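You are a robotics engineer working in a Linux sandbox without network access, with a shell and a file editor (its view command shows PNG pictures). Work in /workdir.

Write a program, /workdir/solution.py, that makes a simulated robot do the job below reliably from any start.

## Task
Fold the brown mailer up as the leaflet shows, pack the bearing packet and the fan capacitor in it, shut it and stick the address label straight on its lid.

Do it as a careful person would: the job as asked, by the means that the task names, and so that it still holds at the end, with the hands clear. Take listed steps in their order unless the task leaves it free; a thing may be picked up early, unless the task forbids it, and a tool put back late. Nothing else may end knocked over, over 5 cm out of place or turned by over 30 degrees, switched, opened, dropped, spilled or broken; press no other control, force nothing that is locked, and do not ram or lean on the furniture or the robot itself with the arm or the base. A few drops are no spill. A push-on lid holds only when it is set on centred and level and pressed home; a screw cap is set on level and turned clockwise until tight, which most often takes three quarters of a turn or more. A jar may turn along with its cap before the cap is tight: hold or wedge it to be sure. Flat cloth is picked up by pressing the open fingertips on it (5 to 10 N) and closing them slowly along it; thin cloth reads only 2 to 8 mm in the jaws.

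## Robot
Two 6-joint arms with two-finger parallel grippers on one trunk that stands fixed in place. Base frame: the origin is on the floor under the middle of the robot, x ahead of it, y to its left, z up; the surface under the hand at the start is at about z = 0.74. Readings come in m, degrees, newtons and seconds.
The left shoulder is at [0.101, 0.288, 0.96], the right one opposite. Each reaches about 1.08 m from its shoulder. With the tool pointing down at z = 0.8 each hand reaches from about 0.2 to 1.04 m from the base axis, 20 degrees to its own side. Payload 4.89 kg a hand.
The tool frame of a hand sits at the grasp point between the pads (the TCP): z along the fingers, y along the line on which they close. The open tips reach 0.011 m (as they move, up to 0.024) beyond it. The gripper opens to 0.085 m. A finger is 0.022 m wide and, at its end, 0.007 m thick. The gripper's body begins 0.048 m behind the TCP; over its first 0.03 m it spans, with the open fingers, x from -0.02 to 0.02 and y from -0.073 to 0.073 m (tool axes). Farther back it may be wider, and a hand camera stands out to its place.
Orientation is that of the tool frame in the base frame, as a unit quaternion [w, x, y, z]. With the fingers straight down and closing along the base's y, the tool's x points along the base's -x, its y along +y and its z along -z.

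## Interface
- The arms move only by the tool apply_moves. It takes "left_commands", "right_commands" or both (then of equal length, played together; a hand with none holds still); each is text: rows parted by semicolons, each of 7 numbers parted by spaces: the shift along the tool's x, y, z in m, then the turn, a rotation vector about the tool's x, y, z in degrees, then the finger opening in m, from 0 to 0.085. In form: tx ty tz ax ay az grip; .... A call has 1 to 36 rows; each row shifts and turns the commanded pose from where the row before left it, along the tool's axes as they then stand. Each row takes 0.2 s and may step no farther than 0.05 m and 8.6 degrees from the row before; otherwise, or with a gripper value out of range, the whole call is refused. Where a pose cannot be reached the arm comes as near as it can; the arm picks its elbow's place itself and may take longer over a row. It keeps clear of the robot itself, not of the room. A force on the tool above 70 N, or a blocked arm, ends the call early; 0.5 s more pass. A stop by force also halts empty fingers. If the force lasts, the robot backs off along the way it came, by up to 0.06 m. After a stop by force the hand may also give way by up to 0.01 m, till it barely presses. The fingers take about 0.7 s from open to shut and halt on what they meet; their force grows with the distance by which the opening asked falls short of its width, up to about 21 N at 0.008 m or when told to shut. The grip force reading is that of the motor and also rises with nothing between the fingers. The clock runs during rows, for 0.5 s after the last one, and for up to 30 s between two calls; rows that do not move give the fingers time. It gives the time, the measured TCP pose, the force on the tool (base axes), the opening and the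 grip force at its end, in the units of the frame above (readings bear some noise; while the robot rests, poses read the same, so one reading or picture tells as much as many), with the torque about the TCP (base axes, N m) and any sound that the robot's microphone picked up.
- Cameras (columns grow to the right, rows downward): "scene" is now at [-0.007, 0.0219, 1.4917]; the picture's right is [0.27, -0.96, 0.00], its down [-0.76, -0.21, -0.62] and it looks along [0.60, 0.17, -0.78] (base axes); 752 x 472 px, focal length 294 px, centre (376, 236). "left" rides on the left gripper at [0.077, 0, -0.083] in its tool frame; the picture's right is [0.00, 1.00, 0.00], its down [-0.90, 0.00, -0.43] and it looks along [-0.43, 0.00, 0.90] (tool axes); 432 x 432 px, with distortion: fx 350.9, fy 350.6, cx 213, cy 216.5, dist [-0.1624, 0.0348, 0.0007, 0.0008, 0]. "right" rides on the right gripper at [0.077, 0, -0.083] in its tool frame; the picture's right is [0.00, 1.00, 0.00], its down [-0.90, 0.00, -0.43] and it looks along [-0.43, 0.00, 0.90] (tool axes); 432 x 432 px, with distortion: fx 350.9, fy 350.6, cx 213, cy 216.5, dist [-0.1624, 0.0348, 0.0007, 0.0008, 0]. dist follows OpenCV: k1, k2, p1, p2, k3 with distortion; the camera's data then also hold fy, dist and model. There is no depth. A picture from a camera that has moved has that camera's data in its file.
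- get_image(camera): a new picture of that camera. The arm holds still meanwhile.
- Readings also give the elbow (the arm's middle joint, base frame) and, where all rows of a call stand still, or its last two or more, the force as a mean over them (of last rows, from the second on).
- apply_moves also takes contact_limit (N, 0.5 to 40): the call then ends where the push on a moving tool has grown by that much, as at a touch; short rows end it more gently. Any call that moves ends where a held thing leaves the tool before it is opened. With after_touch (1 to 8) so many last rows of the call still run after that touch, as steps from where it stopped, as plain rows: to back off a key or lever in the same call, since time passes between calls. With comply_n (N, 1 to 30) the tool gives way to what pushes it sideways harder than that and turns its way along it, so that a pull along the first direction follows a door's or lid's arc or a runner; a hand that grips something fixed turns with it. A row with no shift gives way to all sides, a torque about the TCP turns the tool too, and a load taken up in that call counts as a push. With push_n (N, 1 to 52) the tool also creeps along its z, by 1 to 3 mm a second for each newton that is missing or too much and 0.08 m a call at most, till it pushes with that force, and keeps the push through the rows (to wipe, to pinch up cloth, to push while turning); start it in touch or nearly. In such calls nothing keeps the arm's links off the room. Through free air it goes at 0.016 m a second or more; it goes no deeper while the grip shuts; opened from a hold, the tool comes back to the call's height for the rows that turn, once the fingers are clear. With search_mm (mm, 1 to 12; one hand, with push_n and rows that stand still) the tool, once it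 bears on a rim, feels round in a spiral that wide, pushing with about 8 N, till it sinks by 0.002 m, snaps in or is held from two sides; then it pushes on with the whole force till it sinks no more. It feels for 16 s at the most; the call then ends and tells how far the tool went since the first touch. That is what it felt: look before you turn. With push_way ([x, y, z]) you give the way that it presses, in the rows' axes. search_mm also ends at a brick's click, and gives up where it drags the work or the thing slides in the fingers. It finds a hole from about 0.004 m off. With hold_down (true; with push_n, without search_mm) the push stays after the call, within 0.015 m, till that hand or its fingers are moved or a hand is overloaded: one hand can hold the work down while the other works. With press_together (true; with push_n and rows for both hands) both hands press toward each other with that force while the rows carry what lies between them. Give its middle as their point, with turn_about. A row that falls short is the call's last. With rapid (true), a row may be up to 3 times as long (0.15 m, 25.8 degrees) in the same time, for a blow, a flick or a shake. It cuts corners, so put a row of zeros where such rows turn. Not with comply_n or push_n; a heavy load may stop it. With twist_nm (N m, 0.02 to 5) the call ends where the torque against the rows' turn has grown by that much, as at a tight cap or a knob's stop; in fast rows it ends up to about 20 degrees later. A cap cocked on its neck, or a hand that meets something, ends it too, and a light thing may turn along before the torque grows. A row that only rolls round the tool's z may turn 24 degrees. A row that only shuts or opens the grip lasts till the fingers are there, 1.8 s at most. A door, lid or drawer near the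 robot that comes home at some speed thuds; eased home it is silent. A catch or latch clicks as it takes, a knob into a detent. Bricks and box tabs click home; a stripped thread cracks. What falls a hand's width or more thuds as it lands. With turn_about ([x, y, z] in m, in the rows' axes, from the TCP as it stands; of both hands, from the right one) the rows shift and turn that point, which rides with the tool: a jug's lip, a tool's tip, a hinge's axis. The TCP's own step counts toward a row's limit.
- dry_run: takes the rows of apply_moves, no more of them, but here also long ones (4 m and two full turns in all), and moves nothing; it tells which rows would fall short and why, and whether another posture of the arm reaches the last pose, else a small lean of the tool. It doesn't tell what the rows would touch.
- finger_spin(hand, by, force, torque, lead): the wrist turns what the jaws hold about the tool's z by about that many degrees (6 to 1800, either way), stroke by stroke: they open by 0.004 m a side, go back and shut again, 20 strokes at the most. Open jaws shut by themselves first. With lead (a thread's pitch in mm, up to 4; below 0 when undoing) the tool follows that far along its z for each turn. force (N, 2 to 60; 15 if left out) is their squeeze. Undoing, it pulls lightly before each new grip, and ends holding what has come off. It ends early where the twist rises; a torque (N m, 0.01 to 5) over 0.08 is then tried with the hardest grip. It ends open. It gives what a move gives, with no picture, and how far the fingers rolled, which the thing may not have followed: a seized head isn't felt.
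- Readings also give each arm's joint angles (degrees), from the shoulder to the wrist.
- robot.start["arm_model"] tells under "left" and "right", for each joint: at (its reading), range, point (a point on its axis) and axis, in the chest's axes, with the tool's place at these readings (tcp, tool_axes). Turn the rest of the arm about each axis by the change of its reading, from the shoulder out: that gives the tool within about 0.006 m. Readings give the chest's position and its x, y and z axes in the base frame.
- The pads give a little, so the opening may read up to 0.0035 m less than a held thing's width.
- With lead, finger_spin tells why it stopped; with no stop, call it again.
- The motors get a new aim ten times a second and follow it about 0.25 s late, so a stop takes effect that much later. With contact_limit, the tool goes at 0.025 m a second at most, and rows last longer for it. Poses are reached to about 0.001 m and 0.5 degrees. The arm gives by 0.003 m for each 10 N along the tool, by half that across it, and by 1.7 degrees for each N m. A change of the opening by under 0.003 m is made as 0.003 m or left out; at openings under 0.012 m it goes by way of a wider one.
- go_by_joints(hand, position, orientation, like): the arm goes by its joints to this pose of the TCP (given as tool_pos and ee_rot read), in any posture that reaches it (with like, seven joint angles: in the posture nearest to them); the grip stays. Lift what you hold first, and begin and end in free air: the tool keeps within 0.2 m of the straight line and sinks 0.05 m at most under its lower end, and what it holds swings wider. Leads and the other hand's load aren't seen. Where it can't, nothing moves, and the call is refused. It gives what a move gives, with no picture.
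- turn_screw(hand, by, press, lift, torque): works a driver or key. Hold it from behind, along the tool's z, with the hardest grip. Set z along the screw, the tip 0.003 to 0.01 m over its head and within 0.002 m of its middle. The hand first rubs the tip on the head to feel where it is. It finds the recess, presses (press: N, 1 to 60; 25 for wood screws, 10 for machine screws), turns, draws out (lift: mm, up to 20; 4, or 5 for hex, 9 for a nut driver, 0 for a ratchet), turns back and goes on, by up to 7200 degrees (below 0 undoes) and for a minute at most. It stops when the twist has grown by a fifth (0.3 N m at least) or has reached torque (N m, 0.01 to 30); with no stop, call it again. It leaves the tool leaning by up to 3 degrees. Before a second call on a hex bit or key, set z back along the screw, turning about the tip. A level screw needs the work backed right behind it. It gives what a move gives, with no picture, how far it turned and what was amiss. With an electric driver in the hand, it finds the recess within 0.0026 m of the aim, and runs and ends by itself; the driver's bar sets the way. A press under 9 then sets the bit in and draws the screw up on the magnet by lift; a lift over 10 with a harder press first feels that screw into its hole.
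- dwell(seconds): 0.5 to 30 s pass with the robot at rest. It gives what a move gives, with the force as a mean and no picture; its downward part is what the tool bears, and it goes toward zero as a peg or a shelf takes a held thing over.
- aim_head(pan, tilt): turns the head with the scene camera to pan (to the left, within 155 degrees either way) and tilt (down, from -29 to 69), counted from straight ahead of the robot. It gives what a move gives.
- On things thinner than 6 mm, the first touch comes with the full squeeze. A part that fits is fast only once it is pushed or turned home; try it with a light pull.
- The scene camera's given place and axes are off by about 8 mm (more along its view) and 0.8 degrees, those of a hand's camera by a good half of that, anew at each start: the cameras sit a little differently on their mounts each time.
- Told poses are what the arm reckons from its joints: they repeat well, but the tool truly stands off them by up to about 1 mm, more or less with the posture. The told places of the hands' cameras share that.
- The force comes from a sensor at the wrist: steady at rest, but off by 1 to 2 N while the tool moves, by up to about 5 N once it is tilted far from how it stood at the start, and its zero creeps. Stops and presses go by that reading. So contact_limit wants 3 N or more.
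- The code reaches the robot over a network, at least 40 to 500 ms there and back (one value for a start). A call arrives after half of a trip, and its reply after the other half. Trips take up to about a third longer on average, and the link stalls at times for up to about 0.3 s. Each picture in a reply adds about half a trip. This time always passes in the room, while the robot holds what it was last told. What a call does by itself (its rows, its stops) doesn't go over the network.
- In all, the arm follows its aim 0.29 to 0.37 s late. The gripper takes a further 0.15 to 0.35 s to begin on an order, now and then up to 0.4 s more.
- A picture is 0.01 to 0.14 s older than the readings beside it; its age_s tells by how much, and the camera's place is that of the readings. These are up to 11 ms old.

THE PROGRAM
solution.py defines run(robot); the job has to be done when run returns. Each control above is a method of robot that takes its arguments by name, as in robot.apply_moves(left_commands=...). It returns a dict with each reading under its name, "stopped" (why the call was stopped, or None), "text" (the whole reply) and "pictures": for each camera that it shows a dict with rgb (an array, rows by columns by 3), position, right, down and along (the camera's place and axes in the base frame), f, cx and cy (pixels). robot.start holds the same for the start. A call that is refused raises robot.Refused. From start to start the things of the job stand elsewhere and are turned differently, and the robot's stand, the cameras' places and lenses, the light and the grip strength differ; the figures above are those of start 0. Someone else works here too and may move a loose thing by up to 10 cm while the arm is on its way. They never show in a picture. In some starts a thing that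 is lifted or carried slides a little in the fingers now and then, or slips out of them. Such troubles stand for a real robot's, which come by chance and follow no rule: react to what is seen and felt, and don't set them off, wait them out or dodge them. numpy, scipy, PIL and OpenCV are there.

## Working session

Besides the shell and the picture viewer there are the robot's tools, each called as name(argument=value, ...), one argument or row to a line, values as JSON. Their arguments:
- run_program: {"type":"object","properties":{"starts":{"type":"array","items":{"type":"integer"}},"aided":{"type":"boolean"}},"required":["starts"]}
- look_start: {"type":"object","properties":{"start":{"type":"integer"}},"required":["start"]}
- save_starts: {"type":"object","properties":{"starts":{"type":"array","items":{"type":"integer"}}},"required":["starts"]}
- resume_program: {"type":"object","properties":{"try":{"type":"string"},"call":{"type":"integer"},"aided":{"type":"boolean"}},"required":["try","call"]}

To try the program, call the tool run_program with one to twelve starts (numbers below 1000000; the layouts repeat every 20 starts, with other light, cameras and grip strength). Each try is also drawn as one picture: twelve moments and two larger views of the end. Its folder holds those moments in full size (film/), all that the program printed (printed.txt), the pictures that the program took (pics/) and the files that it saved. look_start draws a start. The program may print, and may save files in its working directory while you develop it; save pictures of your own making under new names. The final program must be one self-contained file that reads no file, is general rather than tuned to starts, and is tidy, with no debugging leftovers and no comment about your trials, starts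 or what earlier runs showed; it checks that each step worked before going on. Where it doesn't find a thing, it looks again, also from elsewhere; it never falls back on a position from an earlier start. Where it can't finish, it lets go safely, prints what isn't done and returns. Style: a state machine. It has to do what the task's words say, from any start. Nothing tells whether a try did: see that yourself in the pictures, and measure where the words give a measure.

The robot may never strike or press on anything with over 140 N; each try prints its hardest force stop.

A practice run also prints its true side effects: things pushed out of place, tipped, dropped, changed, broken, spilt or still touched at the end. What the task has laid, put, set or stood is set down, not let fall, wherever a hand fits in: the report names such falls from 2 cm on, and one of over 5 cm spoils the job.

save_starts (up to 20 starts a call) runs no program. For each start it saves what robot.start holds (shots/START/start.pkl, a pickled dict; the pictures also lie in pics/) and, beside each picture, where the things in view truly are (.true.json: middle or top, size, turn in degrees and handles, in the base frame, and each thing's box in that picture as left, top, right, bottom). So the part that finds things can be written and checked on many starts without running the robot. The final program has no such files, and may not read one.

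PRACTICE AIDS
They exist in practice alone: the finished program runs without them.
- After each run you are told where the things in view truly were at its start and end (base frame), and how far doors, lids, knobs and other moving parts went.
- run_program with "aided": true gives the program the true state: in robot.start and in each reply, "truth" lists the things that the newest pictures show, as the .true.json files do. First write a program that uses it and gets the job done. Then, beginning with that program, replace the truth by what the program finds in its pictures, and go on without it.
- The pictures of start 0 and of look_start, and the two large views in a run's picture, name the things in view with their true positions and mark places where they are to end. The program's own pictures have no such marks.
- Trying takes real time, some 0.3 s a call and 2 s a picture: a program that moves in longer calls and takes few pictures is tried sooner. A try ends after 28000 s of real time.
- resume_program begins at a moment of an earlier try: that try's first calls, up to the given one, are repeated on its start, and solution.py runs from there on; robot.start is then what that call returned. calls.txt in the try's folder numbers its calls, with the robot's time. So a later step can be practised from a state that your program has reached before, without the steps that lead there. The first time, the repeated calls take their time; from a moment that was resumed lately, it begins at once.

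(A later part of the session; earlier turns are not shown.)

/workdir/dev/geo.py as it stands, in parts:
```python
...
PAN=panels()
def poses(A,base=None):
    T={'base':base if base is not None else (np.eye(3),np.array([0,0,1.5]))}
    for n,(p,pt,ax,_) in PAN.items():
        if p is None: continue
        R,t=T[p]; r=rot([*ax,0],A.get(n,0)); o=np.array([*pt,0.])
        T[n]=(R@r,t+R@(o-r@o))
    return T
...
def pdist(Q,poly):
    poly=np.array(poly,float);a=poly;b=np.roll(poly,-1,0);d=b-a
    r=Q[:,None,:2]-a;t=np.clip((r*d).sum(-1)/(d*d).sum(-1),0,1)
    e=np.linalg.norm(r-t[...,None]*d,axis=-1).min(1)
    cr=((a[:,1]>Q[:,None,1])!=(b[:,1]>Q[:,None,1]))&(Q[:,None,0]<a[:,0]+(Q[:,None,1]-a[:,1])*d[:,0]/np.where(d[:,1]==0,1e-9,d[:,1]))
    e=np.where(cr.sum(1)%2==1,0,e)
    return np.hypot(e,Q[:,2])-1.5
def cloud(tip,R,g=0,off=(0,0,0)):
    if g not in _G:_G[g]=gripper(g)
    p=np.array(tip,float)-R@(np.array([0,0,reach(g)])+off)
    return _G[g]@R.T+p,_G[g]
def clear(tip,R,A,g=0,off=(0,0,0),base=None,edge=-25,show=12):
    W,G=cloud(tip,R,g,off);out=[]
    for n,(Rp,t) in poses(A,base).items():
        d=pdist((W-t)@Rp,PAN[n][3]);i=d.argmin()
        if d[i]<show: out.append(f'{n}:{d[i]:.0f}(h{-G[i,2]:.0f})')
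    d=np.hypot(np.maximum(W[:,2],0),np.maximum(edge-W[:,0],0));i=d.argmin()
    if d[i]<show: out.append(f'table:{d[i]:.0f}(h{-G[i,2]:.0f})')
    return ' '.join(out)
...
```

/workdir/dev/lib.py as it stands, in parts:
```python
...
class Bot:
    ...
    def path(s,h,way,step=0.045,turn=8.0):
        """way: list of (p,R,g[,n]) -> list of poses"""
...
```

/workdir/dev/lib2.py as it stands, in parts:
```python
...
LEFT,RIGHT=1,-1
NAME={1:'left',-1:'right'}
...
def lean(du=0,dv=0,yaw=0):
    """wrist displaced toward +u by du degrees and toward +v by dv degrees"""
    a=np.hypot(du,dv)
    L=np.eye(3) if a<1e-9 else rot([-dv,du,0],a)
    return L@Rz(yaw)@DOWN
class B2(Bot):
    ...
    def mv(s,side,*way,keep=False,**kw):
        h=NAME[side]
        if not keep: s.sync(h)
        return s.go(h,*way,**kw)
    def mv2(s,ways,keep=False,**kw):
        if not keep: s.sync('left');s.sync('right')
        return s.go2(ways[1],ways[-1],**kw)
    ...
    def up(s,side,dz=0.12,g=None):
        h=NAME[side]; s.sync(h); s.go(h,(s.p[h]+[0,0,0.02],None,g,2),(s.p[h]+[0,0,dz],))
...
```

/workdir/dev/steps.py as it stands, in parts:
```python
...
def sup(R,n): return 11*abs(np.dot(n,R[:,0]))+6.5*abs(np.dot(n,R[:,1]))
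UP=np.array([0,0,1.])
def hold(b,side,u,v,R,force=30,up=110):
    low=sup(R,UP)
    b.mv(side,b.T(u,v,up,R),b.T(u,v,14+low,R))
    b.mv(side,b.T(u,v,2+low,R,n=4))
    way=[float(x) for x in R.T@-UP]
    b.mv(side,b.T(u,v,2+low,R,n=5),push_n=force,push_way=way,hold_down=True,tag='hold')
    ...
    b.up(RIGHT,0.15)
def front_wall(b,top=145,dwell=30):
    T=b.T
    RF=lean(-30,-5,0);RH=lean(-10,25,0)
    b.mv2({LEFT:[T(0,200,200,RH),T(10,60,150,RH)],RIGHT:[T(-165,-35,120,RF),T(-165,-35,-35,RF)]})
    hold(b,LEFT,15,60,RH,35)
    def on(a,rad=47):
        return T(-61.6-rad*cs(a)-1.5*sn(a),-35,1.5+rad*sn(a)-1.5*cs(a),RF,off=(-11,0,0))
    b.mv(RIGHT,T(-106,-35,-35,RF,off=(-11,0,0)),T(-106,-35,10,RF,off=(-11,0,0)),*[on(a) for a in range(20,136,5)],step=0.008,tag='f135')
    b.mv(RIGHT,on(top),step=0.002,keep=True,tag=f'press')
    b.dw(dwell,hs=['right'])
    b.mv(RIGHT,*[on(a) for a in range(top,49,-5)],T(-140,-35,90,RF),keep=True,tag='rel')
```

run_program(
  starts=[2],
  aided=true,
)

```text
start 2: the program ran to its end; ended at 13 s after 46 calls; force stops 0; side effects: none; picture: runs/016_start2/film.png
truly, at the start (base frame, m): brown mailer middle [0.589, 0.108, 0.741], turned 167.0 degrees; bearing packet middle [0.444, 0.358, 0.749], turned 59.0 degrees; brown mailer inside top [0.588, 0.104, 0.743], turned 167.0 degrees; fan capacitor middle [0.431, 0.257, 0.749], turned -53.0 degrees; address label middle [0.721, -0.198, 0.81], turned -126.0 degrees; brown mailer tuck flap middle [0.529, -0.158, 0.741], turned to -0.0 degrees (shut 90.0, open 0.0); brown mailer left lid wing middle [0.656, -0.098, 0.741], turned to 0.0 degrees (shut 90.0, open 0.0); brown mailer lid middle [0.548, -0.072, 0.741], turned to -0.0 degrees (shut 90.0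, open 0.0); label feeder middle [0.765, -0.23, 0.792], turned -126.0 degrees; brown mailer left back ear middle [0.688, -0.009, 0.741], turned to 0.0 degrees (shut 90.0, open 0.0); brown mailer back wall middle [0.568, 0.017, 0.741], turned to -0.0 degrees (shut 90.0, open 0.0); brown mailer right lid wing middle [0.44, -0.049, 0.741], turned to 0.0 degrees (shut 90.0, open 0.0); brown mailer right front ear middle [0.49, 0.224, 0.741], turned to -0.0 degrees (shut 90.0, open 0.0); brown mailer front wall middle [0.609, 0.198, 0.741], turned to 0.0 degrees (shut 90.0, open 0.0); brown mailer right back ear middle [0.449, 0.045, 0.741], turned to 0.0 degrees (shut 90.0, open 0.0); brown mailer left outer wall middle [0.716, 0.079, 0.741], turned to 0.0 degrees (shut 90.0, open 0.0)
truly, at the end (base frame, m): brown mailer middle [0.589, 0.108, 0.741], turned 167.0 degrees; bearing packet middle [0.444, 0.358, 0.749], turned 59.0 degrees; brown mailer inside top [0.588, 0.104, 0.743], turned 167.0 degrees; fan capacitor middle [0.431, 0.257, 0.749], turned -53.0 degrees; address label middle [0.721, -0.198, 0.81], turned -126.0 degrees; brown mailer lid middle [0.548, -0.072, 0.741], turned to -0.0 degrees (shut 90.0, open 0.0); brown mailer tuck flap middle [0.529, -0.158, 0.741], turned to -0.0 degrees (shut 90.0, open 0.0); brown mailer right lid wing middle [0.44, -0.049, 0.741], turned to 0.0 degrees (shut 90.0, open 0.0); brown mailer back wall middle [0.568, 0.017, 0.741], turned to -0.0 degrees (shut 90.0, open 0.0); brown mailer right back ear middle [0.449, 0.045, 0.741], turned to 0.0 degrees (shut 90.0, open 0.0); brown mailer left lid wing middle [0.656, -0.098, 0.741], turned to 0.0 degrees (shut 90.0, open 0.0); brown mailer left back ear middle [0.688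, -0.009, 0.741], turned to 0.0 degrees (shut 90.0, open 0.0); brown mailer right outer wall middle [0.462, 0.136, 0.741], turned to 0.0 degrees (shut 90.0, open 0.0); brown mailer right wall top middle [0.428, 0.144, 0.741], turned to 0.0 degrees (shut 90.0, open 0.0); brown mailer right inner wall middle [0.395, 0.151, 0.741], turned to 0.0 degrees (shut 90.0, open 0.0); label feeder middle [0.765, -0.23, 0.792], turned -126.0 degrees
truly, parts that move: brown mailer tuck flap turns from 90 (shut) to 0 (open) degrees: -0 at the start, -0 to -0 on the way, -0 at the end; brown mailer left lid wing turns from 90 (shut) to 0 (open) degrees: 0 at the start, 0 to 0 on the way, 0 at the end; brown mailer lid turns from 90 (shut) to 0 (open) degrees: -0 at the start, -0 to -0 on the way, -0 at the end; brown mailer left back ear turns from 90 (shut) to 0 (open) degrees: 0 at the start, 0 to 0 on the way, 0 at the end; brown mailer back wall turns from 90 (shut) to 0 (open) degrees: -0 at the start, -0 to -0 on the way, -0 at the end; brown mailer right lid wing turns from 90 (shut) to 0 (open) degrees: 0 at the start, 0 to 0 on the way, 0 at the end; brown mailer right front ear turns from 90 (shut) to 0 (open) degrees: -0 at the start, -0 to -0 on the way, -0 at the end; brown mailer front wall turns from 90 (shut) to 0 (open) degrees: 0 at the start, 0 to 0 on the way, 0 at the end
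```

```bash
cd /workdir; dev/l
```

```text
0 0 0 282(body) 183(body) 183(body) 183(body)
0 0 90 282(body) 220(body) 220(body) 220(body)
-15 0 0 354(body) 204(body) 204(body) 204(body)
-15 0 90 354(body) 246(body) 246(body) 247(body)
-30 0 0 397(body) 313(body) 313(body) 313(body)
-15 -20 0 398(body) 302(body) 281(body) 281(body)
-15 -20 90 398(body) 302(body) 247(body) 247(body)
-20 -40 60 422(body) 398(body) 355(body) 344(body)
0 -45 0 331(body) 316(body) 258(body) 258(body)
0 -45 90 331(body) 316(body) 225(body) 254(body)
-45 0 0 464(body) 456(body) 431(body) 325(body)
right hand would fall short: row 3 (row 3: the arm would meet the robot's body; short by 0.225 m and 0.0 degrees; no clear posture reaches the last pose from here)
```

```bash
cd /workdir
python3 - <<'E'
import re
s=open('/workdir/dev/steps.py').read()
s=s[:s.index('def front_wall')]+'''def front_wall(b,top=145,dwell=30):
    T=b.T
    RF=lean(-15,0,0);RH=lean(-10,25,0);v=-40
    def on(a,gap=0):
        if a<=105: rad,d=60.4,np.interp(a,[0,30,90],[28,24,13.4])
        else: rad,d=47,0
        return T(-61.6-rad*cs(a)-1.5*sn(a)-gap,v,1.5+rad*sn(a)-1.5*cs(a),RF,off=(-11,0,-d))
    b.mv2({LEFT:[T(0,200,200,RH),T(10,60,150,RH)],RIGHT:[T(-146,v,120,RF),T(-146,v,-28,RF)]},tag='in')
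    hold(b,LEFT,15,60,RH,35)
    b.mv(RIGHT,on(0,2),on(0,-0.5),step=0.004,tag='f0')
    for a in(5,10,20,40): b.mv(RIGHT,on(a),step=0.004,keep=True,tag=f'f{a}')
    b.mv(RIGHT,*[on(a) for a in range(45,136,5)],step=0.008,keep=True,tag='f135')
    b.mv(RIGHT,on(top),step=0.002,keep=True,tag=f'press')
    b.dw(dwell,hs=['right'])
    b.mv(RIGHT,*[on(a) for a in range(top,69,-5)],T(-100,v,100,RF),keep=True,tag='rel')
def ear(b,side,end,wall,top=165,dwell=5):
    """end: +1 back, -1 front; wall: its angle"""
    T=b.T
    R=lean(0,side*40,0) if end>0 else lean(0,side*10,0)
    upw=np.array([end*cs(wall),0,sn(wall)]);inw=np.array([-end*sn(wall),0,cs(wall)]);out=np.array([0,side,0.])
    def on(a,rad=40,h=20,gap=0):
        n=-inw*cs(a)+out*sn(a)
        p=np.array([end*61.6,side*95,1.5])+upw*h+rad*(out*cs(a)+inw*sn(a))+n*(1.5+gap+sup(R,n))
        return T(*p,R)
    s=on(0,gap=10)
    if end>0: b.mv(side,T(110,side*200,130,R),T(100,side*190,25,R),s,tag='in')
    else: b.mv(side,T(-100,side*135,130,R),s,tag='in')
    b.mv(side,*[on(a) for a in range(0,91,10)],tag='e90')
    b.mv(side,*[on(a) for a in range(100,141,10)],keep=True,tag='e140')
    b.mv(side,*[on(a) for a in range(145,top+1,5)],keep=True,tag='etop')
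    b.dw(dwell,hs=[NAME[side]])
    b.mv(side,*[on(a) for a in range(top,79,-10)],on(70,gap=5),keep=True,tag='rel')
    b.mv(side,(b.pos(NAME[side])+b.RM@[0,side*0.05,0.11],),tag='out')
'''
open('/workdir/dev/steps.py','w').write(s)
E
cat > /tmp/t.py <<'E'
import sys; sys.path.insert(0,'/workdir/dev')
from geo import *
from steps import sup
for end,wall,R in((1,75,lean(0,40,0)),(1,85,lean(0,40,0)),(1,85,lean(-5,40,0)),(-1,85,lean(0,10,0)),(-1,85,lean(0,0,0)),(-1,85,lean(0,30,0))):
  print(end,wall)
  side=1
  upw=np.array([end*cs(wall),0,sn(wall)]);inw=np.array([-end*sn(wall),0,cs(wall)]);out=np.array([0,side,0.])
  for a in(0,30,60,90,120,150,165):
    n=-inw*cs(a)+out*sn(a)
    p=np.array([end*61.6,side*95,1.5])+upw*20+40*(out*cs(a)+inw*sn(a))+n*(1.5+sup(R,n))
    print('  ',a,p.round(0),clear(p,R,{'B':wall if end>0 else 80,'F':85,'eLB' if end>0 else 'eLF':a,'wL':8},show=8))
E
python3 /tmp/t.py
```

```text
1 75
   0 [ 80. 135.  17.] eLB:-1(h-1) wL:7(h57)
   30 [ 59. 137.  23.] eLB:-1(h-12)
   60 [ 39. 125.  28.] eLB:-1(h-17)
   90 [ 28. 101.  31.] eLB:-0(h-17)
   120 [28. 84. 31.] eLB:-0(h-24) wL:5(h82)
   150 [37. 66. 29.] eLB:-0(h-24) wL:-1(h82)
   165 [46. 59. 26.] eLB:0(h-24) wL:-1(h82)
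1 85
   0 [ 76. 135.  20.] eLB:-1(h-3) wL:5(h57)
   30 [ 55. 137.  22.] eLB:-1(h-17) wL:7(h57)
   60 [ 35. 125.  24.] eLB:-1(h-17)
   90 [ 23. 101.  25.] eLB:-0(h-17)
   120 [23. 85. 25.] eLB:0(h-24) wL:7(h82)
   150 [32. 67. 24.] eLB:-0(h-24) wL:0(h108)
   165 [40. 60. 23.] eLB:0(h-24) wL:-0(h124)
1 85
   0 [ 76. 135.  20.] eLB:-1(h2) wL:5(h61)
   30 [ 56. 137.  22.] eLB:-1(h-17) wL:7(h54)
   60 [ 35. 125.  24.] eLB:-1(h-17)
   90 [ 23. 102.  25.] eLB:-0(h-17)
   120 [24. 84. 25.] eLB:0(h-24) wL:6(h82)
   150 [32. 67. 24.] eLB:0(h-24) wL:-1(h82)
   165 [41. 60. 23.] eLB:0(h-24) wL:-1(h98)
-1 85
   0 [-76. 135.  20.] eLF:-1(h-4)
   30 [-56. 137.  22.] eLF:-1(h5)
   60 [-35. 126.  24.] eLF:-1(h-3)
   90 [-23. 103.  25.] eLF:-1(h-9)
   120 [-23.  86.  25.] eLF:-1(h-3)
   150 [-31.  67.  24.] eLF:-1(h-14)
   165 [-40.  60.  23.] eLF:-1(h-17)
-1 85
   0 [-76. 135.  20.] eLF:-1(h-7)
   30 [-56. 137.  22.] eLF:-1(h-4)
   60 [-35. 126.  24.] eLF:-1(h-1)
   90 [-23. 103.  25.] eLF:-1(h-17)
   120 [-23.  86.  25.] eLF:-1(h-3)
   150 [-31.  67.  24.] eLF:-1(h-1)
   165 [-40.  60.  23.] eLF:-1(h-17)
-1 85
   0 [-76. 135.  20.] eLF:-1(h-4)
   30 [-56. 137.  22.] eLF:-1(h-14)
   60 [-35. 125.  24.] eLF:-1(h-14)
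   90 [-23. 102.  25.] eLF:-1(h-17)
   120 [-23.  85.  25.] eLF:-1(h-17)
   150 [-32.  67.  24.] eLF:-0(h-17)
   165 [-40.  60.  23.] eLF:0(h-24)
```

```bash
cd /workdir; cat > /tmp/t.py <<'E'
import sys; sys.path.insert(0,'/workdir/dev')
from geo import *
from steps import sup,UP
side=1
for end,wall in((1,75),(1,88)):
  print(end,wall)
  upw=np.array([end*cs(wall),0,sn(wall)]);inw=np.array([-end*sn(wall),0,cs(wall)]);out=np.array([0,side,0.])
  for a in(0,30,60,90,120,150,165):
    R=lean(np.interp(a,[0,90,165],[5,-5,-18]),45,0)
    n=-inw*cs(a)+out*sn(a)
    p=np.array([end*61.6,side*95,1.5])+upw*20+40*(out*cs(a)+inw*sn(a))+n*(1.5+sup(R,n))
    print('  ',a,p.round(0),clear(p,R,{'B':wall if end>0 else 80,'F':85,'eLB' if end>0 else 'eLF':a,'wL':8},show=14))
A={'B':88,'F':88,'eRB':95,'eRF':95,'Ro':90,'Rt':90,'Ri':90,'wL':8}
for v,R,n in((-10,lean(-8,-15,0),'a'),(-35,lean(-12,-15,90),'b'),(-25,lean(-12,-20,90),'c'),(-25,lean(-10,-20,45),'d'),(-25,lean(-10,-20,135),'e')):
    print(n,clear((8,v,3+sup(R,UP)),R,A,show=25))
E
python3 /tmp/t.py
```

```text
1 75
   0 [ 80. 135.  17.] eLB:-1(h-7) wL:14(h57) Lo:12(h-24) table:12(h-24)
   30 [ 59. 137.  23.] eLB:-1(h-17)
   60 [ 39. 125.  28.] eLB:-1(h-17)
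   90 [ 28. 101.  31.] eLB:-0(h-24)
   120 [29. 83. 31.] eLB:-0(h-24)
   150 [39. 65. 28.] eLF:13(h81) eLB:-0(h-24)
   165 [47. 59. 26.] B:8(h-24) eLF:2(h81) eLB:0(h-24)
1 88
   0 [ 75. 135.  21.] eLB:-0(h-24)
   30 [ 54. 136.  22.] eLB:-0(h-24) Lo:14(h-24)
   60 [ 33. 125.  23.] eLB:-0(h-24) wL:10(h64)
   90 [ 22. 101.  23.] eLB:-0(h-24)
   120 [23. 84. 23.] base:14(h-24) eLB:-0(h-24) Lo:14(h-17)
   150 [32. 66. 23.] base:12(h-24) eLF:10(h81) eLB:0(h-24) wL:1(h82)
   165 [41. 59. 22.] base:12(h-24) B:9(h-24) eLF:0(h81) eLB:0(h-24) wL:-1(h90)
a base:0(h-24) lid:17(h82) eRF:14(h54) eRB:17(h50) Ro:8(h64) Rt:4(h61) Ri:4(h61) table:3(h-24)
b base:0(h-24) F:3(h54) lid:12(h64) eRF:21(h48) wR:15(h64) Ro:25(h54) Rt:19(h54) Ri:19(h54) table:3(h-24)
c base:0(h-24) F:2(h54) B:24(h44) lid:12(h64) eRF:25(h54) wR:17(h64) Ro:19(h81) Rt:19(h81) Ri:22(h60) table:3(h-24)
d base:0(h-24) F:18(h44) B:23(h47) lid:13(h64) eRF:20(h81) eRB:4(h40) wR:13(h64) Ro:2(h50) Rt:-1(h50) Ri:-1(h47) table:3(h-24)
e base:0(h-24) F:5(h64) lid:12(h81) eRF:-0(h47) eRB:24(h48) wR:-1(h101) Ro:-1(h57) Rt:-1(h61) Ri:-1(h47) table:3(h-24)
```

```bash
cd /workdir; cat >> dev/geo.py <<'E'
def margin(tip,R,A,g=0,off=(0,0,0),skip=(),hmin=-5,edge=-25,cap=40):
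    W,G=cloud(tip,R,g,off);m=-G[:,2]>hmin;W=W[m];G=G[m];best=(cap,'')
    for n,(Rp,t) in poses(A).items():
        if n in skip: continue
        Q=(W-t)@Rp;k=np.abs(Q[:,2])<best[0]+2
        if not k.any(): continue
        d=pdist(Q[k],PAN[n][3]);i=d.argmin()
        if d[i]<best[0]: best=(d[i],f'{n}(h{-G[k][i,2]:.0f})')
    d=np.hypot(np.maximum(W[:,2],0),np.maximum(edge-W[:,0],0));i=d.argmin()
    if d[i]<best[0]: best=(d[i],f'table(h{-G[i,2]:.0f})')
    return best
def search(f,dus,dvs,yaws,top=6):
    out=[]
    for du in dus:
        for dv in dvs:
            for y in yaws:
                m=min(f(lean(du,dv,y)));out.append((round(m[0],1),du,dv,y,m[1]))
    out.sort(reverse=True);print(*out[:top],sep='\n')
E
cat > /tmp/t.py <<'E'
import sys; sys.path.insert(0,'/workdir/dev')
from geo import *
from steps import sup,UP
side=1;end=1
def f(aa):
  def g(R):
    o=[]
    for wall in(75,87):
      upw=np.array([end*cs(wall),0,sn(wall)]);inw=np.array([-end*sn(wall),0,cs(wall)]);out=np.array([0,side,0.])
      for a in aa:
        n=-inw*cs(a)+out*sn(a)
        p=np.array([end*61.6,side*95,1.5])+upw*20+40*(out*cs(a)+inw*sn(a))+n*(1.5+sup(R,n))
        o.append(margin(p,R,{'B':wall,'F':85,'eLB':a,'eLF':90,'wL':8},skip=['eLB'],hmin=5))
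    return o
  return g
search(f([160]),[-10,-20,-30],[0,15,30,45],[-30,0,30])
print();search(f([90]),[0,-10,-20],[15,30,45],[-30,0,30])
print();search(f([0]),[0,10],[30,45,55],[-30,0,30])
A={'B':88,'F':88,'eRB':95,'eRF':95,'Ro':90,'Rt':90,'Ri':90,'wL':8}
for v in(0,-20,-40):
  print(v);search(lambda R:[margin((8,v,3+sup(R,UP)),R,A,hmin=5)],[-5,-10,-15,-20],[-5,-10,-15],[0,20,90],3)
E
python3 /tmp/t.py
```

```text
(np.float64(17.5), -30, 0, -30, 'F(h81)')
(np.float64(16.4), -20, 0, 0, 'lid(h82)')
(np.float64(13.4), -20, 30, -30, 'wL(h82)')
(np.float64(13.1), -20, 0, 30, 'eLF(h30)')
(np.float64(12.2), -20, 15, 0, 'wL(h82)')
(np.float64(11.9), -20, 0, -30, 'wL(h64)')

(np.float64(25.1), -20, 45, 30, 'wL(h64)')
(np.float64(23.5), -10, 45, 0, 'eLF(h8)')
(np.float64(23.1), -10, 45, -30, 'wL(h82)')
(np.float64(21.0), -20, 30, 30, 'eLF(h8)')
(np.float64(20.8), -20, 45, -30, 'eLF(h20)')
(np.float64(20.1), -20, 45, 0, 'eLF(h8)')

(np.float64(25.1), 10, 45, 30, 'table(h20)')
(np.float64(17.1), 0, 55, 0, 'table(h64)')
(np.float64(15.6), 0, 55, 30, 'table(h20)')
(np.float64(15.6), 0, 55, -30, 'table(h20)')
(np.float64(15.5), 10, 55, 30, 'table(h20)')
(np.float64(15.3), 0, 45, 30, 'wL(h64)')
0
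(np.float64(26.2), -15, -5, 0, 'Rt(h64)')
(np.float64(24.7), -20, -5, 0, 'Rt(h64)')
(np.float64(23.5), -15, -5, 20, 'F(h50)')
-20
(np.float64(13.7), -10, -5, 20, 'Rt(h50)')
(np.float64(13.6), -15, -5, 20, 'Rt(h50)')
(np.float64(13.3), -20, -5, 20, 'Rt(h50)')
-40
(np.float64(8.3), -10, -5, 90, 'F(h50)')
(np.float64(7.7), -10, -10, 90, 'F(h50)')
(np.float64(6.5), -10, -15, 90, 'F(h54)')
```

```bash
cd /workdir; python3 - <<'E'
s=open('/workdir/dev/steps.py').read()
s=s[:s.index('def ear')]+'''def ml(side,du,dv,yaw=0): return lean(du,side*dv,side*yaw)
def ear(b,side,end,wall,top=160,dwell=5):
    """end: +1 back, -1 front; wall: its angle"""
    T=b.T
    def R(a):
        if end<0: return ml(side,0,20)
        return ml(side,*[np.interp(a,[0,90,160],k) for k in([10,-12,-20],[45,45,30],[30,0,-30])])
    upw=np.array([end*cs(wall),0,sn(wall)]);inw=np.array([-end*sn(wall),0,cs(wall)]);out=np.array([0,side,0.])
    def on(a,rad=40,h=20,gap=0):
        n=-inw*cs(a)+out*sn(a)
        p=np.array([end*61.6,side*95,1.5])+upw*h+rad*(out*cs(a)+inw*sn(a))+n*(1.5+gap+sup(R(a),n))
        return T(*p,R(a))
    s=on(0,gap=12)
    if end>0: b.mv(side,T(105,side*215,110,R(0)),T(100,side*190,25,R(0)),s,tag='in')
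    else: b.mv(side,T(-95,side*135,110,R(0)),s,tag='in')
    b.mv(side,*[on(a) for a in range(0,91,10)],tag='e90')
    b.mv(side,*[on(a) for a in range(100,141,10)],keep=True,tag='e140')
    b.mv(side,*[on(a) for a in range(145,top+1,5)],keep=True,tag='etop')
    b.dw(dwell,hs=[NAME[side]])
    b.mv(side,*[on(a) for a in range(top,79,-10)],on(70,gap=5),keep=True,tag='rel')
    b.mv(side,(b.pos(NAME[side])+b.RM@[0,side*0.07,0.09],),tag='out')
def ears(b,side,F,B):
    b.mv(side,b.T(-20,side*200,160,ml(side,0,20)))
    hold(b,-side,8,-side*15,ml(-side,-12,12),30,up=130)
    ear(b,side,-1,F)
    ear(b,side,1,B)
    b.up(-side,0.13)
'''
open('/workdir/dev/steps.py','w').write(s)
E
cat > solution.py <<'E'
import sys,re; sys.path.insert(0,'/workdir/dev')
from steps import *
def run(robot):
    b=B2(robot)
    b.tp()
    front_wall(b)
    b.tp()
    b.up(LEFT,0.13)
    ears(b,RIGHT,83,75)
    b.pic('scene','s0')
    b.tp()
    ears(b,LEFT,83,75)
    b.mv(RIGHT,b.T(-20,-200,200,lean()))
    b.pic('scene','s1')
    b.dw(1)
E
```

```text
(no output)
```

resume_program(
  try="014_start0",
  call=27,
  aided=true,
)

```text
start 0: the program ran to its end; ended at 248 s after 56 calls; force stops 0; side effects: none; picture: runs/017_start0/film.png
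truly, at the start (base frame, m): brown mailer middle [0.49, 0.082, 0.741], turned -89.0 degrees; bearing packet middle [0.679, 0.474, 0.749], turned 154.0 degrees; brown mailer inside top [0.494, 0.082, 0.743], turned -89.0 degrees; fan capacitor middle [0.579, 0.408, 0.749], turned 7.0 degrees; address label middle [0.745, -0.123, 0.81], turned -117.0 degrees; brown mailer right lid wing middle [0.677, -0.027, 0.741], turned to 0.0 degrees (shut 90.0, open 0.0); brown mailer right back ear middle [0.583, -0.04, 0.741], turned to 0.0 degrees (shut 90.0, open 0.0); brown mailer left inner wall middle [0.489, 0.281, 0.741], turned to 0.0 degrees (shut 90.0, open 0.0); label feeder middle [0.794, -0.147, 0.792], turned -117.0 degrees; brown mailer right wall top middle [0.492, -0.083, 0.741], turned to 0.0 degrees (shut 90.0, open 0.0); brown mailer right outer wall middle [0.492, -0.048, 0.741], turned to 0.0 degrees (shut 90.0, open 0.0); brown mailer lid middle [0.675, 0.083, 0.741], turned to -0.0 degrees (shut 90.0, open 0.0); brown mailer right inner wall middle [0.492, -0.118, 0.741], turned to 0.0 degrees (shut 90.0, open 0.0); brown mailer left wall top middle [0.489, 0.246, 0.741], turned to 0.0 degrees (shut 90.0, open 0.0); brown mailer back wall middle [0.584, 0.083, 0.741], turned to -0.0 degrees (shut 90.0, open 0.0); brown mailer tuck flap middle [0.763, 0.084, 0.741], turned to -0.0 degrees (shut 90.0, open 0.0)
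truly, at the end (base frame, m): brown mailer middle [0.433, 0.049, 0.741], turned -91.0 degrees; bearing packet middle [0.679, 0.474, 0.749], turned 154.0 degrees; brown mailer inside top [0.437, 0.049, 0.743], turned -91.0 degrees; fan capacitor middle [0.579, 0.408, 0.749], turned 7.0 degrees; address label middle [0.745, -0.123, 0.81], turned -117.0 degrees; brown mailer left lid wing middle [0.542, 0.157, 0.857], turned to 7.6 degrees (shut 90.0, open 0.0); brown mailer left inner wall middle [0.437, 0.248, 0.742], turned to -0.0 degrees (shut 90.0, open 0.0); brown mailer left wall top middle [0.437, 0.214, 0.742], turned to -0.0 degrees (shut 90.0, open 0.0); brown mailer left back ear middle [0.483, 0.144, 0.78], turned to 88.9 degrees (shut 90.0, open 0.0); brown mailer left outer wall middle [0.436, 0.179, 0.742], turned to 0.0 degrees (shut 90.0, open 0.0); brown mailer left front ear middle [0.394, 0.144, 0.777], turned to 91.6 degrees (shut 90.0, open 0.0); brown mailer right lid wing middle [0.54, -0.063, 0.856], turned to 0.0 degrees (shut 90.0, open 0.0); brown mailer right front ear middle [0.39, -0.045, 0.777], turned to 90.5 degrees (shut 90.0, open 0.0); brown mailer right back ear middle [0.479, -0.047, 0.78], turned to 89.6 degrees (shut 90.0, open 0.0); brown mailer right inner wall middle [0.429, -0.15, 0.742], turned to -0.0 degrees (shut 90.0, open 0.0); brown mailer lid middle [0.542, 0.047, 0.855], turned to 0.8 degrees (shut 90.0, open 0.0)
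truly, parts that move: brown mailer right lid wing turns from 90 (shut) to 0 (open) degrees: 0 at the start, 0 to 0 on the way, 0 at the end; brown mailer right back ear turns from 90 (shut) to 0 (open) degrees: 0 at the start, 0 to 153.2 on the way, 89.6 at the end; brown mailer left inner wall turns from 90 (shut) to 0 (open) degrees: 0 at the start, 0 to 0 on the way, -0 at the end; brown mailer right wall top turns from 90 (shut) to 0 (open) degrees: 0 at the start, 0 to 1.7 on the way, 1.2 at the end; brown mailer right outer wall turns from 90 (shut) to 0 (open) degrees: 0 at the start, -0.2 to 4 on the way, 0 at the end; brown mailer lid turns from 90 (shut) to 0 (open) degrees: -0 at the start, -0 to 8.2 on the way, 0.8 at the end; brown mailer right inner wall turns from 90 (shut) to 0 (open) degrees: 0 at the start, 0 to 0 on the way, -0 at the end; brown mailer left wall top turns from 90 (shut) to 0 (open) degrees: 0 at the start, 0 to 0 on the way, -0 at the end
```

```bash
cd /workdir; dev/l
```

```text
[95] in l:5.9,69.7,172.3 e=-0.1,-0.4,0.7 F=-0.6,2.6,-2.0 r:-152.3,-41.0,-4.5 e=0.0,-1.0,0.1 F=0.0,-0.9,0.3 | F=-1 B=75 lid=1 eLF=-1 wL=8 @[0.432, 0.05, 0.741] -92.0 t0
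[100] hold l:11.6,70.3,25.8 e=0.6,0.2,-2.4 F=-2.9,3.4,34.2
[102] f0 (lF=-2,3,34) r:-134.0,-39.4,-6.6 e=-2.9,0.6,-0.1 F=-8.0,1.0,0.1 | F=-2 B=75 lid=1 eLF=-1 wL=8 @[0.432, 0.05, 0.741] -91.0 t0
[103] f5 (lF=-2,3,34) r:-133.7,-39.9,-1.6 e=-2.0,0.1,-1.0 F=-5.0,-0.8,-1.6 | F=3 B=75 lid=1 eLF=-1 wL=8 @[0.432, 0.05, 0.741] -91.0 t0
[104] f10 (lF=-2,3,34) r:-133.2,-39.9,4.4 e=-1.9,0.1,-0.9 F=-4.8,-1.2,-2.8 | F=8 B=75 lid=1 eLF=-1 wL=8 @[0.432, 0.05, 0.741] -91.0 t0
[106] f20 (lF=-2,4,34) r:-130.8,-40.4,15.2 e=-1.6,-0.4,-1.6 F=-4.2,-1.7,-4.2 | F=18 B=75 lid=1 eLF=-1 wL=8 @[0.433, 0.05, 0.741] -91.0 t0
[108] f40 (lF=-2,3,34) r:-121.0,-39.9,37.1 e=-1.0,0.1,-1.2 F=-3.8,-0.0,-2.9 | F=39 B=75 lid=1 eLF=-1 wL=8 @[0.433, 0.05, 0.741] -91.0 t0
[112] f135 (lF=-2,4,34) r:-46.9,-39.7,58.4 e=-0.6,0.3,2.0 F=-2.1,-1.4,3.9 | F=131 B=75 lid=1 eLF=-1 wL=8 @[0.433, 0.05, 0.741] -91.0 t0
[114] press (lF=-2,3,34) r:-42.3,-39.5,53.5 e=-1.5,0.5,3.2 F=-3.5,-1.6,8.6 | F=139 B=75 eLF=-8 eRF=-8 wL=8 @[0.433, 0.05, 0.741] -91.0 t0
[145] dw (lF=-2,3,34) r:-41.8,-39.6,53.2 e=-1.0,0.4,2.9 F=-2.1,-1.5,7.6 | F=139 B=75 eLF=-9 eRF=-9 wL=8 @[0.433, 0.05, 0.741] -91.0 t0
[149] rel (lF=-1,4,34) r:-106.9,-39.9,123.8 e=-0.6,0.1,0.4 F=0.5,-0.1,-0.4 | F=83 B=75 lid=1 eLF=-1 eRF=-1 wL=8 @[0.433, 0.05, 0.741] -91.0 t0
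[158] hold l:3.5,21.1,27.5 e=0.5,1.1,-1.3 F=-2.2,5.2,30.0
[160] in (lF=-1,8,31) r:-89.2,-142.7,41.8 e=-0.7,0.6,0.7 F=-1.7,0.3,-0.1 | F=83 B=75 lid=1 Rt=1 eLF=-1 eRF=-1 @[0.433, 0.049, 0.741] -91.0 t0
[163] e90 (lF=-0,8,31) r:-24.2,-111.2,48.6 e=0.2,-0.3,-0.4 F=-2.1,-1.3,-0.9 | F=86 B=75 lid=1 Rt=1 eLF=-1 eRF=93 @[0.433, 0.049, 0.741] -91.0 t0
[164] e140 (lF=-0,8,30) r:-27.3,-81.9,47.8 e=0.9,-0.5,-0.7 F=-0.6,-0.0,-0.2 | F=83 B=75 lid=1 Rt=1 eLF=-1 eRF=137 @[0.433, 0.049, 0.741] -91.0 t0
[166] etop (lF=-1,9,30) r:-37.0,-70.9,47.3 e=0.8,-0.5,-0.0 F=-1.1,-1.1,-0.3 | F=77 B=75 lid=1 Rt=1 eLF=-1 eRF=154 @[0.433, 0.049, 0.741] -91.0 t0
[172] dw (lF=-0,8,30) r:-36.9,-70.9,47.4 e=0.9,-0.5,0.1 F=-1.2,-1.1,-0.1
[174] rel (lF=-2,5,30) r:-32.1,-132.4,47.3 e=0.1,-0.3,-0.7 F=-1.3,0.6,-0.8 | F=77 B=75 lid=1 Rt=1 eLF=-1 eRF=91 @[0.433, 0.049, 0.741] -91.0 t0
[177] out (lF=-2,5,30) r:-31.4,-201.5,137.2 e=0.7,0.9,-0.1 F=-1.3,0.6,-1.7
[179] in (lF=-2,4,30) r:96.4,-152.9,31.6 e=0.5,-0.9,0.7 F=-3.4,1.6,-1.7 | F=77 B=75 Rt=1 eLF=-1 eRF=91 @[0.433, 0.049, 0.741] -91.0 t0
[182] e90 (lF=-2,5,30) r:23.4,-118.6,47.6 e=-0.2,0.4,-0.2 F=-1.8,-0.9,-0.7 | F=77 B=81 lid=1 Rt=1 eRF=91 eRB=89 @[0.433, 0.049, 0.741] -91.0 t0
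[184] e140 (lF=-2,5,30) r:27.5,-83.8,48.4 e=-0.3,0.2,0.1 F=-2.1,-0.9,0.2 | F=77 B=72 Rt=1 eLF=-1 eRF=91 eRB=139 @[0.433, 0.049, 0.741] -91.0 t0
[186] etop (lF=-2,5,30) r:35.7,-73.4,46.8 e=0.0,-0.3,0.2 F=-2.5,-0.7,0.6 | F=77 B=65 lid=1 Rt=1 eLF=-1 eRF=91 eRB=153 @[0.433, 0.049, 0.741] -91.0 t0
[191] dw (lF=-2,5,30) r:35.6,-73.5,46.8 e=-0.1,-0.4,0.2 F=-2.2,-0.6,0.7 | F=77 B=65 lid=1 Rt=1 eLF=-1 eRF=90 eRB=153 @[0.433, 0.049, 0.741] -91.0 t0
[194] rel (lF=-2,5,30) r:32.5,-140.2,45.5 e=-0.6,0.6,-0.6 F=-2.7,1.3,-1.4 | F=77 B=65 Rt=1 eLF=-1 eRF=90 eRB=90 @[0.433, 0.049, 0.741] -91.0 t0
[195] out (lF=-1,5,29) r:32.5,-210.3,135.7 e=0.0,-0.1,0.2 F=-3.1,0.7,-2.2 | F=77 B=65 lid=1 Rt=1 eLF=-1 eRF=90 eRB=90 @[0.433, 0.049, 0.741] -91.0 t0
[206] hold r:3.5,-19.5,27.6 e=0.5,0.5,-1.2 F=-2.4,-4.0,30.8
[208] in l:-89.8,143.7,40.7 e=-1.3,0.4,-0.4 F=-0.0,1.9,-1.1 (rF=-4,-4,31)
[210] e90 l:-24.1,111.5,48.9 e=0.2,0.6,-0.1 F=-0.8,3.1,-1.3 (rF=-2,-4,30) | F=88 B=65 lid=1 eLF=92 eRF=90 eRB=90 @[0.433, 0.049, 0.741] -91.0 t0
[212] e140 l:-27.8,81.7,48.6 e=0.4,0.3,0.1 F=0.3,2.7,-0.5 (rF=-2,-4,31) | F=83 B=65 lid=1 eLF=138 eRF=90 eRB=90 @[0.433, 0.049, 0.741] -91.0 t0
[214] etop l:-37.1,71.0,47.3 e=0.6,0.6,-0.0 F=0.4,2.5,-0.8 (rF=-3,-4,30) | F=78 B=65 lid=1 eLF=156 eRF=90 eRB=90 @[0.433, 0.049, 0.741] -91.0 t0
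[219] dw l:-37.0,71.1,47.3 e=0.7,0.7,-0.0 F=0.3,2.4,-1.1 (rF=-3,-4,30)
[222] rel l:-31.8,132.6,47.8 e=0.4,0.5,-0.2 F=0.1,1.8,-1.3 (rF=-2,-4,31) | F=77 B=65 lid=1 eLF=92 eRF=90 eRB=90 @[0.433, 0.049, 0.741] -91.0 t0
[224] out l:-32.5,201.8,138.7 e=-0.7,-0.8,0.9 F=0.1,2.3,-1.4 (rF=-2,-4,31) | F=77 B=65 lid=1 Rt=1 eLF=92 eRF=90 eRB=90 @[0.433, 0.049, 0.741] -91.0 t0
[226] in l:96.4,151.7,30.9 e=0.5,-0.3,0.0 F=0.2,3.6,-3.3 (rF=-2,-3,31) | F=77 B=65 eLF=92 eRF=90 eRB=90 wL=8 @[0.433, 0.049, 0.741] -91.0 t0
[229] e90 l:23.6,119.4,47.8 e=0.0,0.5,-0.0 F=-0.1,5.9,-3.8 (rF=-2,-3,31) | F=77 B=80 eLF=92 eRF=90 eLB=88 eRB=90 wL=8 @[0.433, 0.049, 0.741] -91.0 t0
[231] e140 l:27.5,84.8,48.2 e=-0.3,0.7,-0.1 F=-1.1,4.6,-2.3 (rF=-2,-3,30) | F=77 B=73 eLF=92 eRF=90 eLB=137 eRB=90 wL=8 @[0.433, 0.049, 0.741] -91.0 t0
[233] etop l:35.5,73.4,46.3 e=-0.1,0.4,-0.3 F=-1.5,5.0,-1.7 (rF=-2,-3,30) | F=77 B=68 lid=1 eLF=92 eRF=90 eLB=153 eRB=90 wL=8 @[0.433, 0.049, 0.741] -91.0 t0
[239] dw l:35.1,73.5,46.7 e=-0.5,0.5,0.1 F=-1.6,5.1,-1.9 (rF=-2,-3,31) | F=77 B=67 lid=1 eLF=92 eRF=90 eLB=152 eRB=90 wL=8 @[0.433, 0.049, 0.741] -91.0 t0
[241] rel l:32.6,141.5,46.6 e=-0.4,0.8,0.5 F=-0.7,4.6,-4.0 (rF=-2,-3,31) | F=77 B=67 eLF=92 eRF=90 eLB=89 eRB=90 wL=8 @[0.433, 0.049, 0.741] -91.0 t0
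[243] out l:32.4,211.4,135.8 e=-0.2,-0.1,-0.8 F=-0.8,4.8,-4.0 (rF=-3,-2,30) | F=77 B=67 lid=1 eLF=92 eRF=90 eLB=89 eRB=90 wL=8 @[0.433, 0.049, 0.741] -91.0 t0
[248] dw l:33.2,211.2,135.4 e=0.6,-0.3,-1.2 F=-0.6,4.6,-3.6 r:-20.4,-199.5,223.7 e=-0.4,0.5,-0.5 F=-0.1,-0.1,-0.3 | lid=1 eLF=92 eRF=90 eLB=89 eRB=90 wL=8 @[0.433, 0.049, 0.741] -91.0 t0
```

```bash
cd /workdir; cat >> dev/steps.py <<'E'
def side_wall(b,side):
    T=b.T;h=NAME[side]
    b.mv(side,T(-45,side*250,140,ml(side,0,35)))
    hold(b,-side,8,-side*15,ml(-side,-12,12),30,up=130)
    R=ml(side,0,35)
    def lift(a,u=-45):
        n=np.array([0,side*sn(a),-cs(a)])
        if a<=55: 
            d=np.interp(a,[0,55],[26,22])
            return T(u,side*(98.2+130*cs(a)+1.5*sn(a)),1.5+130*sn(a)-1.5*cs(a),R,off=(0,-side*13,-d))
        return T(*(np.array([u,side*(98.2+110*cs(a)),1.5+110*sn(a)])+n*(1.5+np.interp(a,[55,90],[13,7]))),R)
    b.mv(side,T(-45,side*252,-20,R),lift(0),step=0.02,tag='under')
    b.mv(side,*[lift(a) for a in range(5,46,5)],keep=True,tag='l45')
    b.mv(side,*[lift(a) for a in range(50,86,5)],lift(85,0),step=0.02,keep=True,tag='l85')
    b.pic('scene','s0')
    def over(f,g=0.06,r=45):
        R=ml(side,0,np.interp(f,[90,180,220],[35,15,0]))
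        k=np.clip((f-90)/2,0,90) ; n=np.array([0,side*sn(f),-cs(f)])
        p=np.array([0,side*(98.2-6.7*sn(k)+r*cs(f)),64.6+6.7*cs(k)+r*sn(f)])
        return T(*(p+n*(1.5+3.25*abs(n@R[:,1]))),R,g,off=(0,-side*(g*500+3.25),0))
    b.mv(side,*[over(80,g) for g in(0.012,0.024,0.036,0.048,0.06,0.06,0.06)],keep=True,tag='open')
    b.mv(side,*[over(f) for f in range(85,136,5)],keep=True,tag='o135')
    b.mv(side,*[over(f) for f in range(140,181,5)],keep=True,tag='o180')
    b.pic('scene','s1')
    def back(g,z,tilt=0,n=1):
        R=ml(side,0,tilt)
        return T(0,side*100,z,R,g,off=(0,side*g*500,0),n=n)
    b.mv(side,back(0.052,48,12,3),back(0.046,36,5,3),back(0.046,32,0,3),step=0.005,keep=True,tag='down')
    b.pic('scene','s2')
    for g,z in((0.037,28),(0.028,26),(0.019,24),(0.012,23)):
        b.mv(side,back(g,z,0,3),keep=True,tag=f'g{g}')
    w=back(0.0097,23)
    b.mv(side,(w[0],w[1],0.0,4),keep=True,tag='pinch');log(b.last['text'][-300:])
    b.pic('scene','s3')
    b.mv(side,(w[0],w[1],0.04,4),keep=True,tag='open')
    b.up(side,0.1)
    b.dw(1)
E
cat > solution.py <<'E'
import sys,re; sys.path.insert(0,'/workdir/dev')
from steps import *
def run(robot):
    b=B2(robot)
    b.tp()
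    side_wall(b,RIGHT)
E
tail -3 runs/017*/calls.txt
```

```text
81 246.4 s apply_moves
82 246.5 s get_image
83 248.2 s dwell
```

resume_program(
  try="017_start0",
  call=83,
  aided=true,
)

```text
start 0: the program ran to its end; ended at 289 s after 23 calls; force stops 1, the hardest at 72 N; side effects: spares box is still touched; picture: runs/018_start0/film.png
truly, at the start (base frame, m): brown mailer middle [0.49, 0.082, 0.741], turned -89.0 degrees; bearing packet middle [0.679, 0.474, 0.749], turned 154.0 degrees; brown mailer inside top [0.494, 0.082, 0.743], turned -89.0 degrees; fan capacitor middle [0.579, 0.408, 0.749], turned 7.0 degrees; address label middle [0.745, -0.123, 0.81], turned -117.0 degrees; brown mailer right lid wing middle [0.677, -0.027, 0.741], turned to 0.0 degrees (shut 90.0, open 0.0); brown mailer right back ear middle [0.583, -0.04, 0.741], turned to 0.0 degrees (shut 90.0, open 0.0); brown mailer left inner wall middle [0.489, 0.281, 0.741], turned to 0.0 degrees (shut 90.0, open 0.0); label feeder middle [0.794, -0.147, 0.792], turned -117.0 degrees; brown mailer right wall top middle [0.492, -0.083, 0.741], turned to 0.0 degrees (shut 90.0, open 0.0); brown mailer right outer wall middle [0.492, -0.048, 0.741], turned to 0.0 degrees (shut 90.0, open 0.0); brown mailer lid middle [0.675, 0.083, 0.741], turned to -0.0 degrees (shut 90.0, open 0.0); brown mailer right inner wall middle [0.492, -0.118, 0.741], turned to 0.0 degrees (shut 90.0, open 0.0); brown mailer left wall top middle [0.489, 0.246, 0.741], turned to 0.0 degrees (shut 90.0, open 0.0); brown mailer back wall middle [0.584, 0.083, 0.741], turned to -0.0 degrees (shut 90.0, open 0.0); brown mailer tuck flap middle [0.763, 0.084, 0.741], turned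 to -0.0 degrees (shut 90.0, open 0.0)
truly, at the end (base frame, m): brown mailer middle [0.433, 0.039, 0.741], turned -91.0 degrees; bearing packet middle [0.679, 0.474, 0.749], turned 154.0 degrees; brown mailer inside top [0.437, 0.039, 0.743], turned -91.0 degrees; fan capacitor middle [0.579, 0.408, 0.749], turned 7.0 degrees; address label middle [0.745, -0.123, 0.81], turned -117.0 degrees; brown mailer right inner wall middle [0.431, -0.076, 0.821], turned to 60.8 degrees (shut 90.0, open 0.0); brown mailer back wall middle [0.506, 0.038, 0.771], turned to 68.8 degrees (shut 90.0, open 0.0); brown mailer front wall middle [0.364, 0.04, 0.772], turned to 76.4 degrees (shut 90.0, open 0.0); brown mailer left back ear middle [0.482, 0.134, 0.78], turned to 88.7 degrees (shut 90.0, open 0.0); brown mailer left front ear middle [0.393, 0.134, 0.777], turned to 91.4 degrees (shut 90.0, open 0.0); brown mailer left outer wall middle [0.435, 0.169, 0.742], turned to 0.1 degrees (shut 90.0, open 0.0); brown mailer right wall top middle [0.43, -0.098, 0.796], turned to 20.6 degrees (shut 90.0, open 0.0); brown mailer right lid wing middle [0.536, -0.073, 0.857], turned to 0.0 degrees (shut 90.0, open 0.0); brown mailer right back ear middle [0.478, -0.058, 0.78], turned to 88.0 degrees (shut 90.0, open 0.0); brown mailer right front ear middle [0.389, -0.055, 0.777], turned to 90.2 degrees (shut 90.0, open 0.0); brown mailer right outer wall middle [0.431, -0.078, 0.767], turned to 53.7 degrees (shut 90.0, open 0.0)
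truly, parts that move: brown mailer right lid wing turns from 90 (shut) to 0 (open) degrees: 0 at the start, 0 to 0 on the way, 0 at the end; brown mailer right back ear turns from 90 (shut) to 0 (open) degrees: 0 at the start, 0 to 153.2 on the way, 88 at the end; brown mailer left inner wall turns from 90 (shut) to 0 (open) degrees: 0 at the start, 0 to 0 on the way, -0 at the end; brown mailer right wall top turns from 90 (shut) to 0 (open) degrees: 0 at the start, 0 to 40.7 on the way, 20.6 at the end; brown mailer right outer wall turns from 90 (shut) to 0 (open) degrees: 0 at the start, 0 to 94.9 on the way, 53.7 at the end; brown mailer lid turns from 90 (shut) to 0 (open) degrees: -0 at the start, -0 to 1.3 on the way, 0.8 at the end; brown mailer right inner wall turns from 90 (shut) to 0 (open) degrees: 0 at the start, 0 to 104.3 on the way, 60.8 at the end; brown mailer left wall top turns from 90 (shut) to 0 (open) degrees: 0 at the start, 0 to 0 on the way, -0 at the end
```

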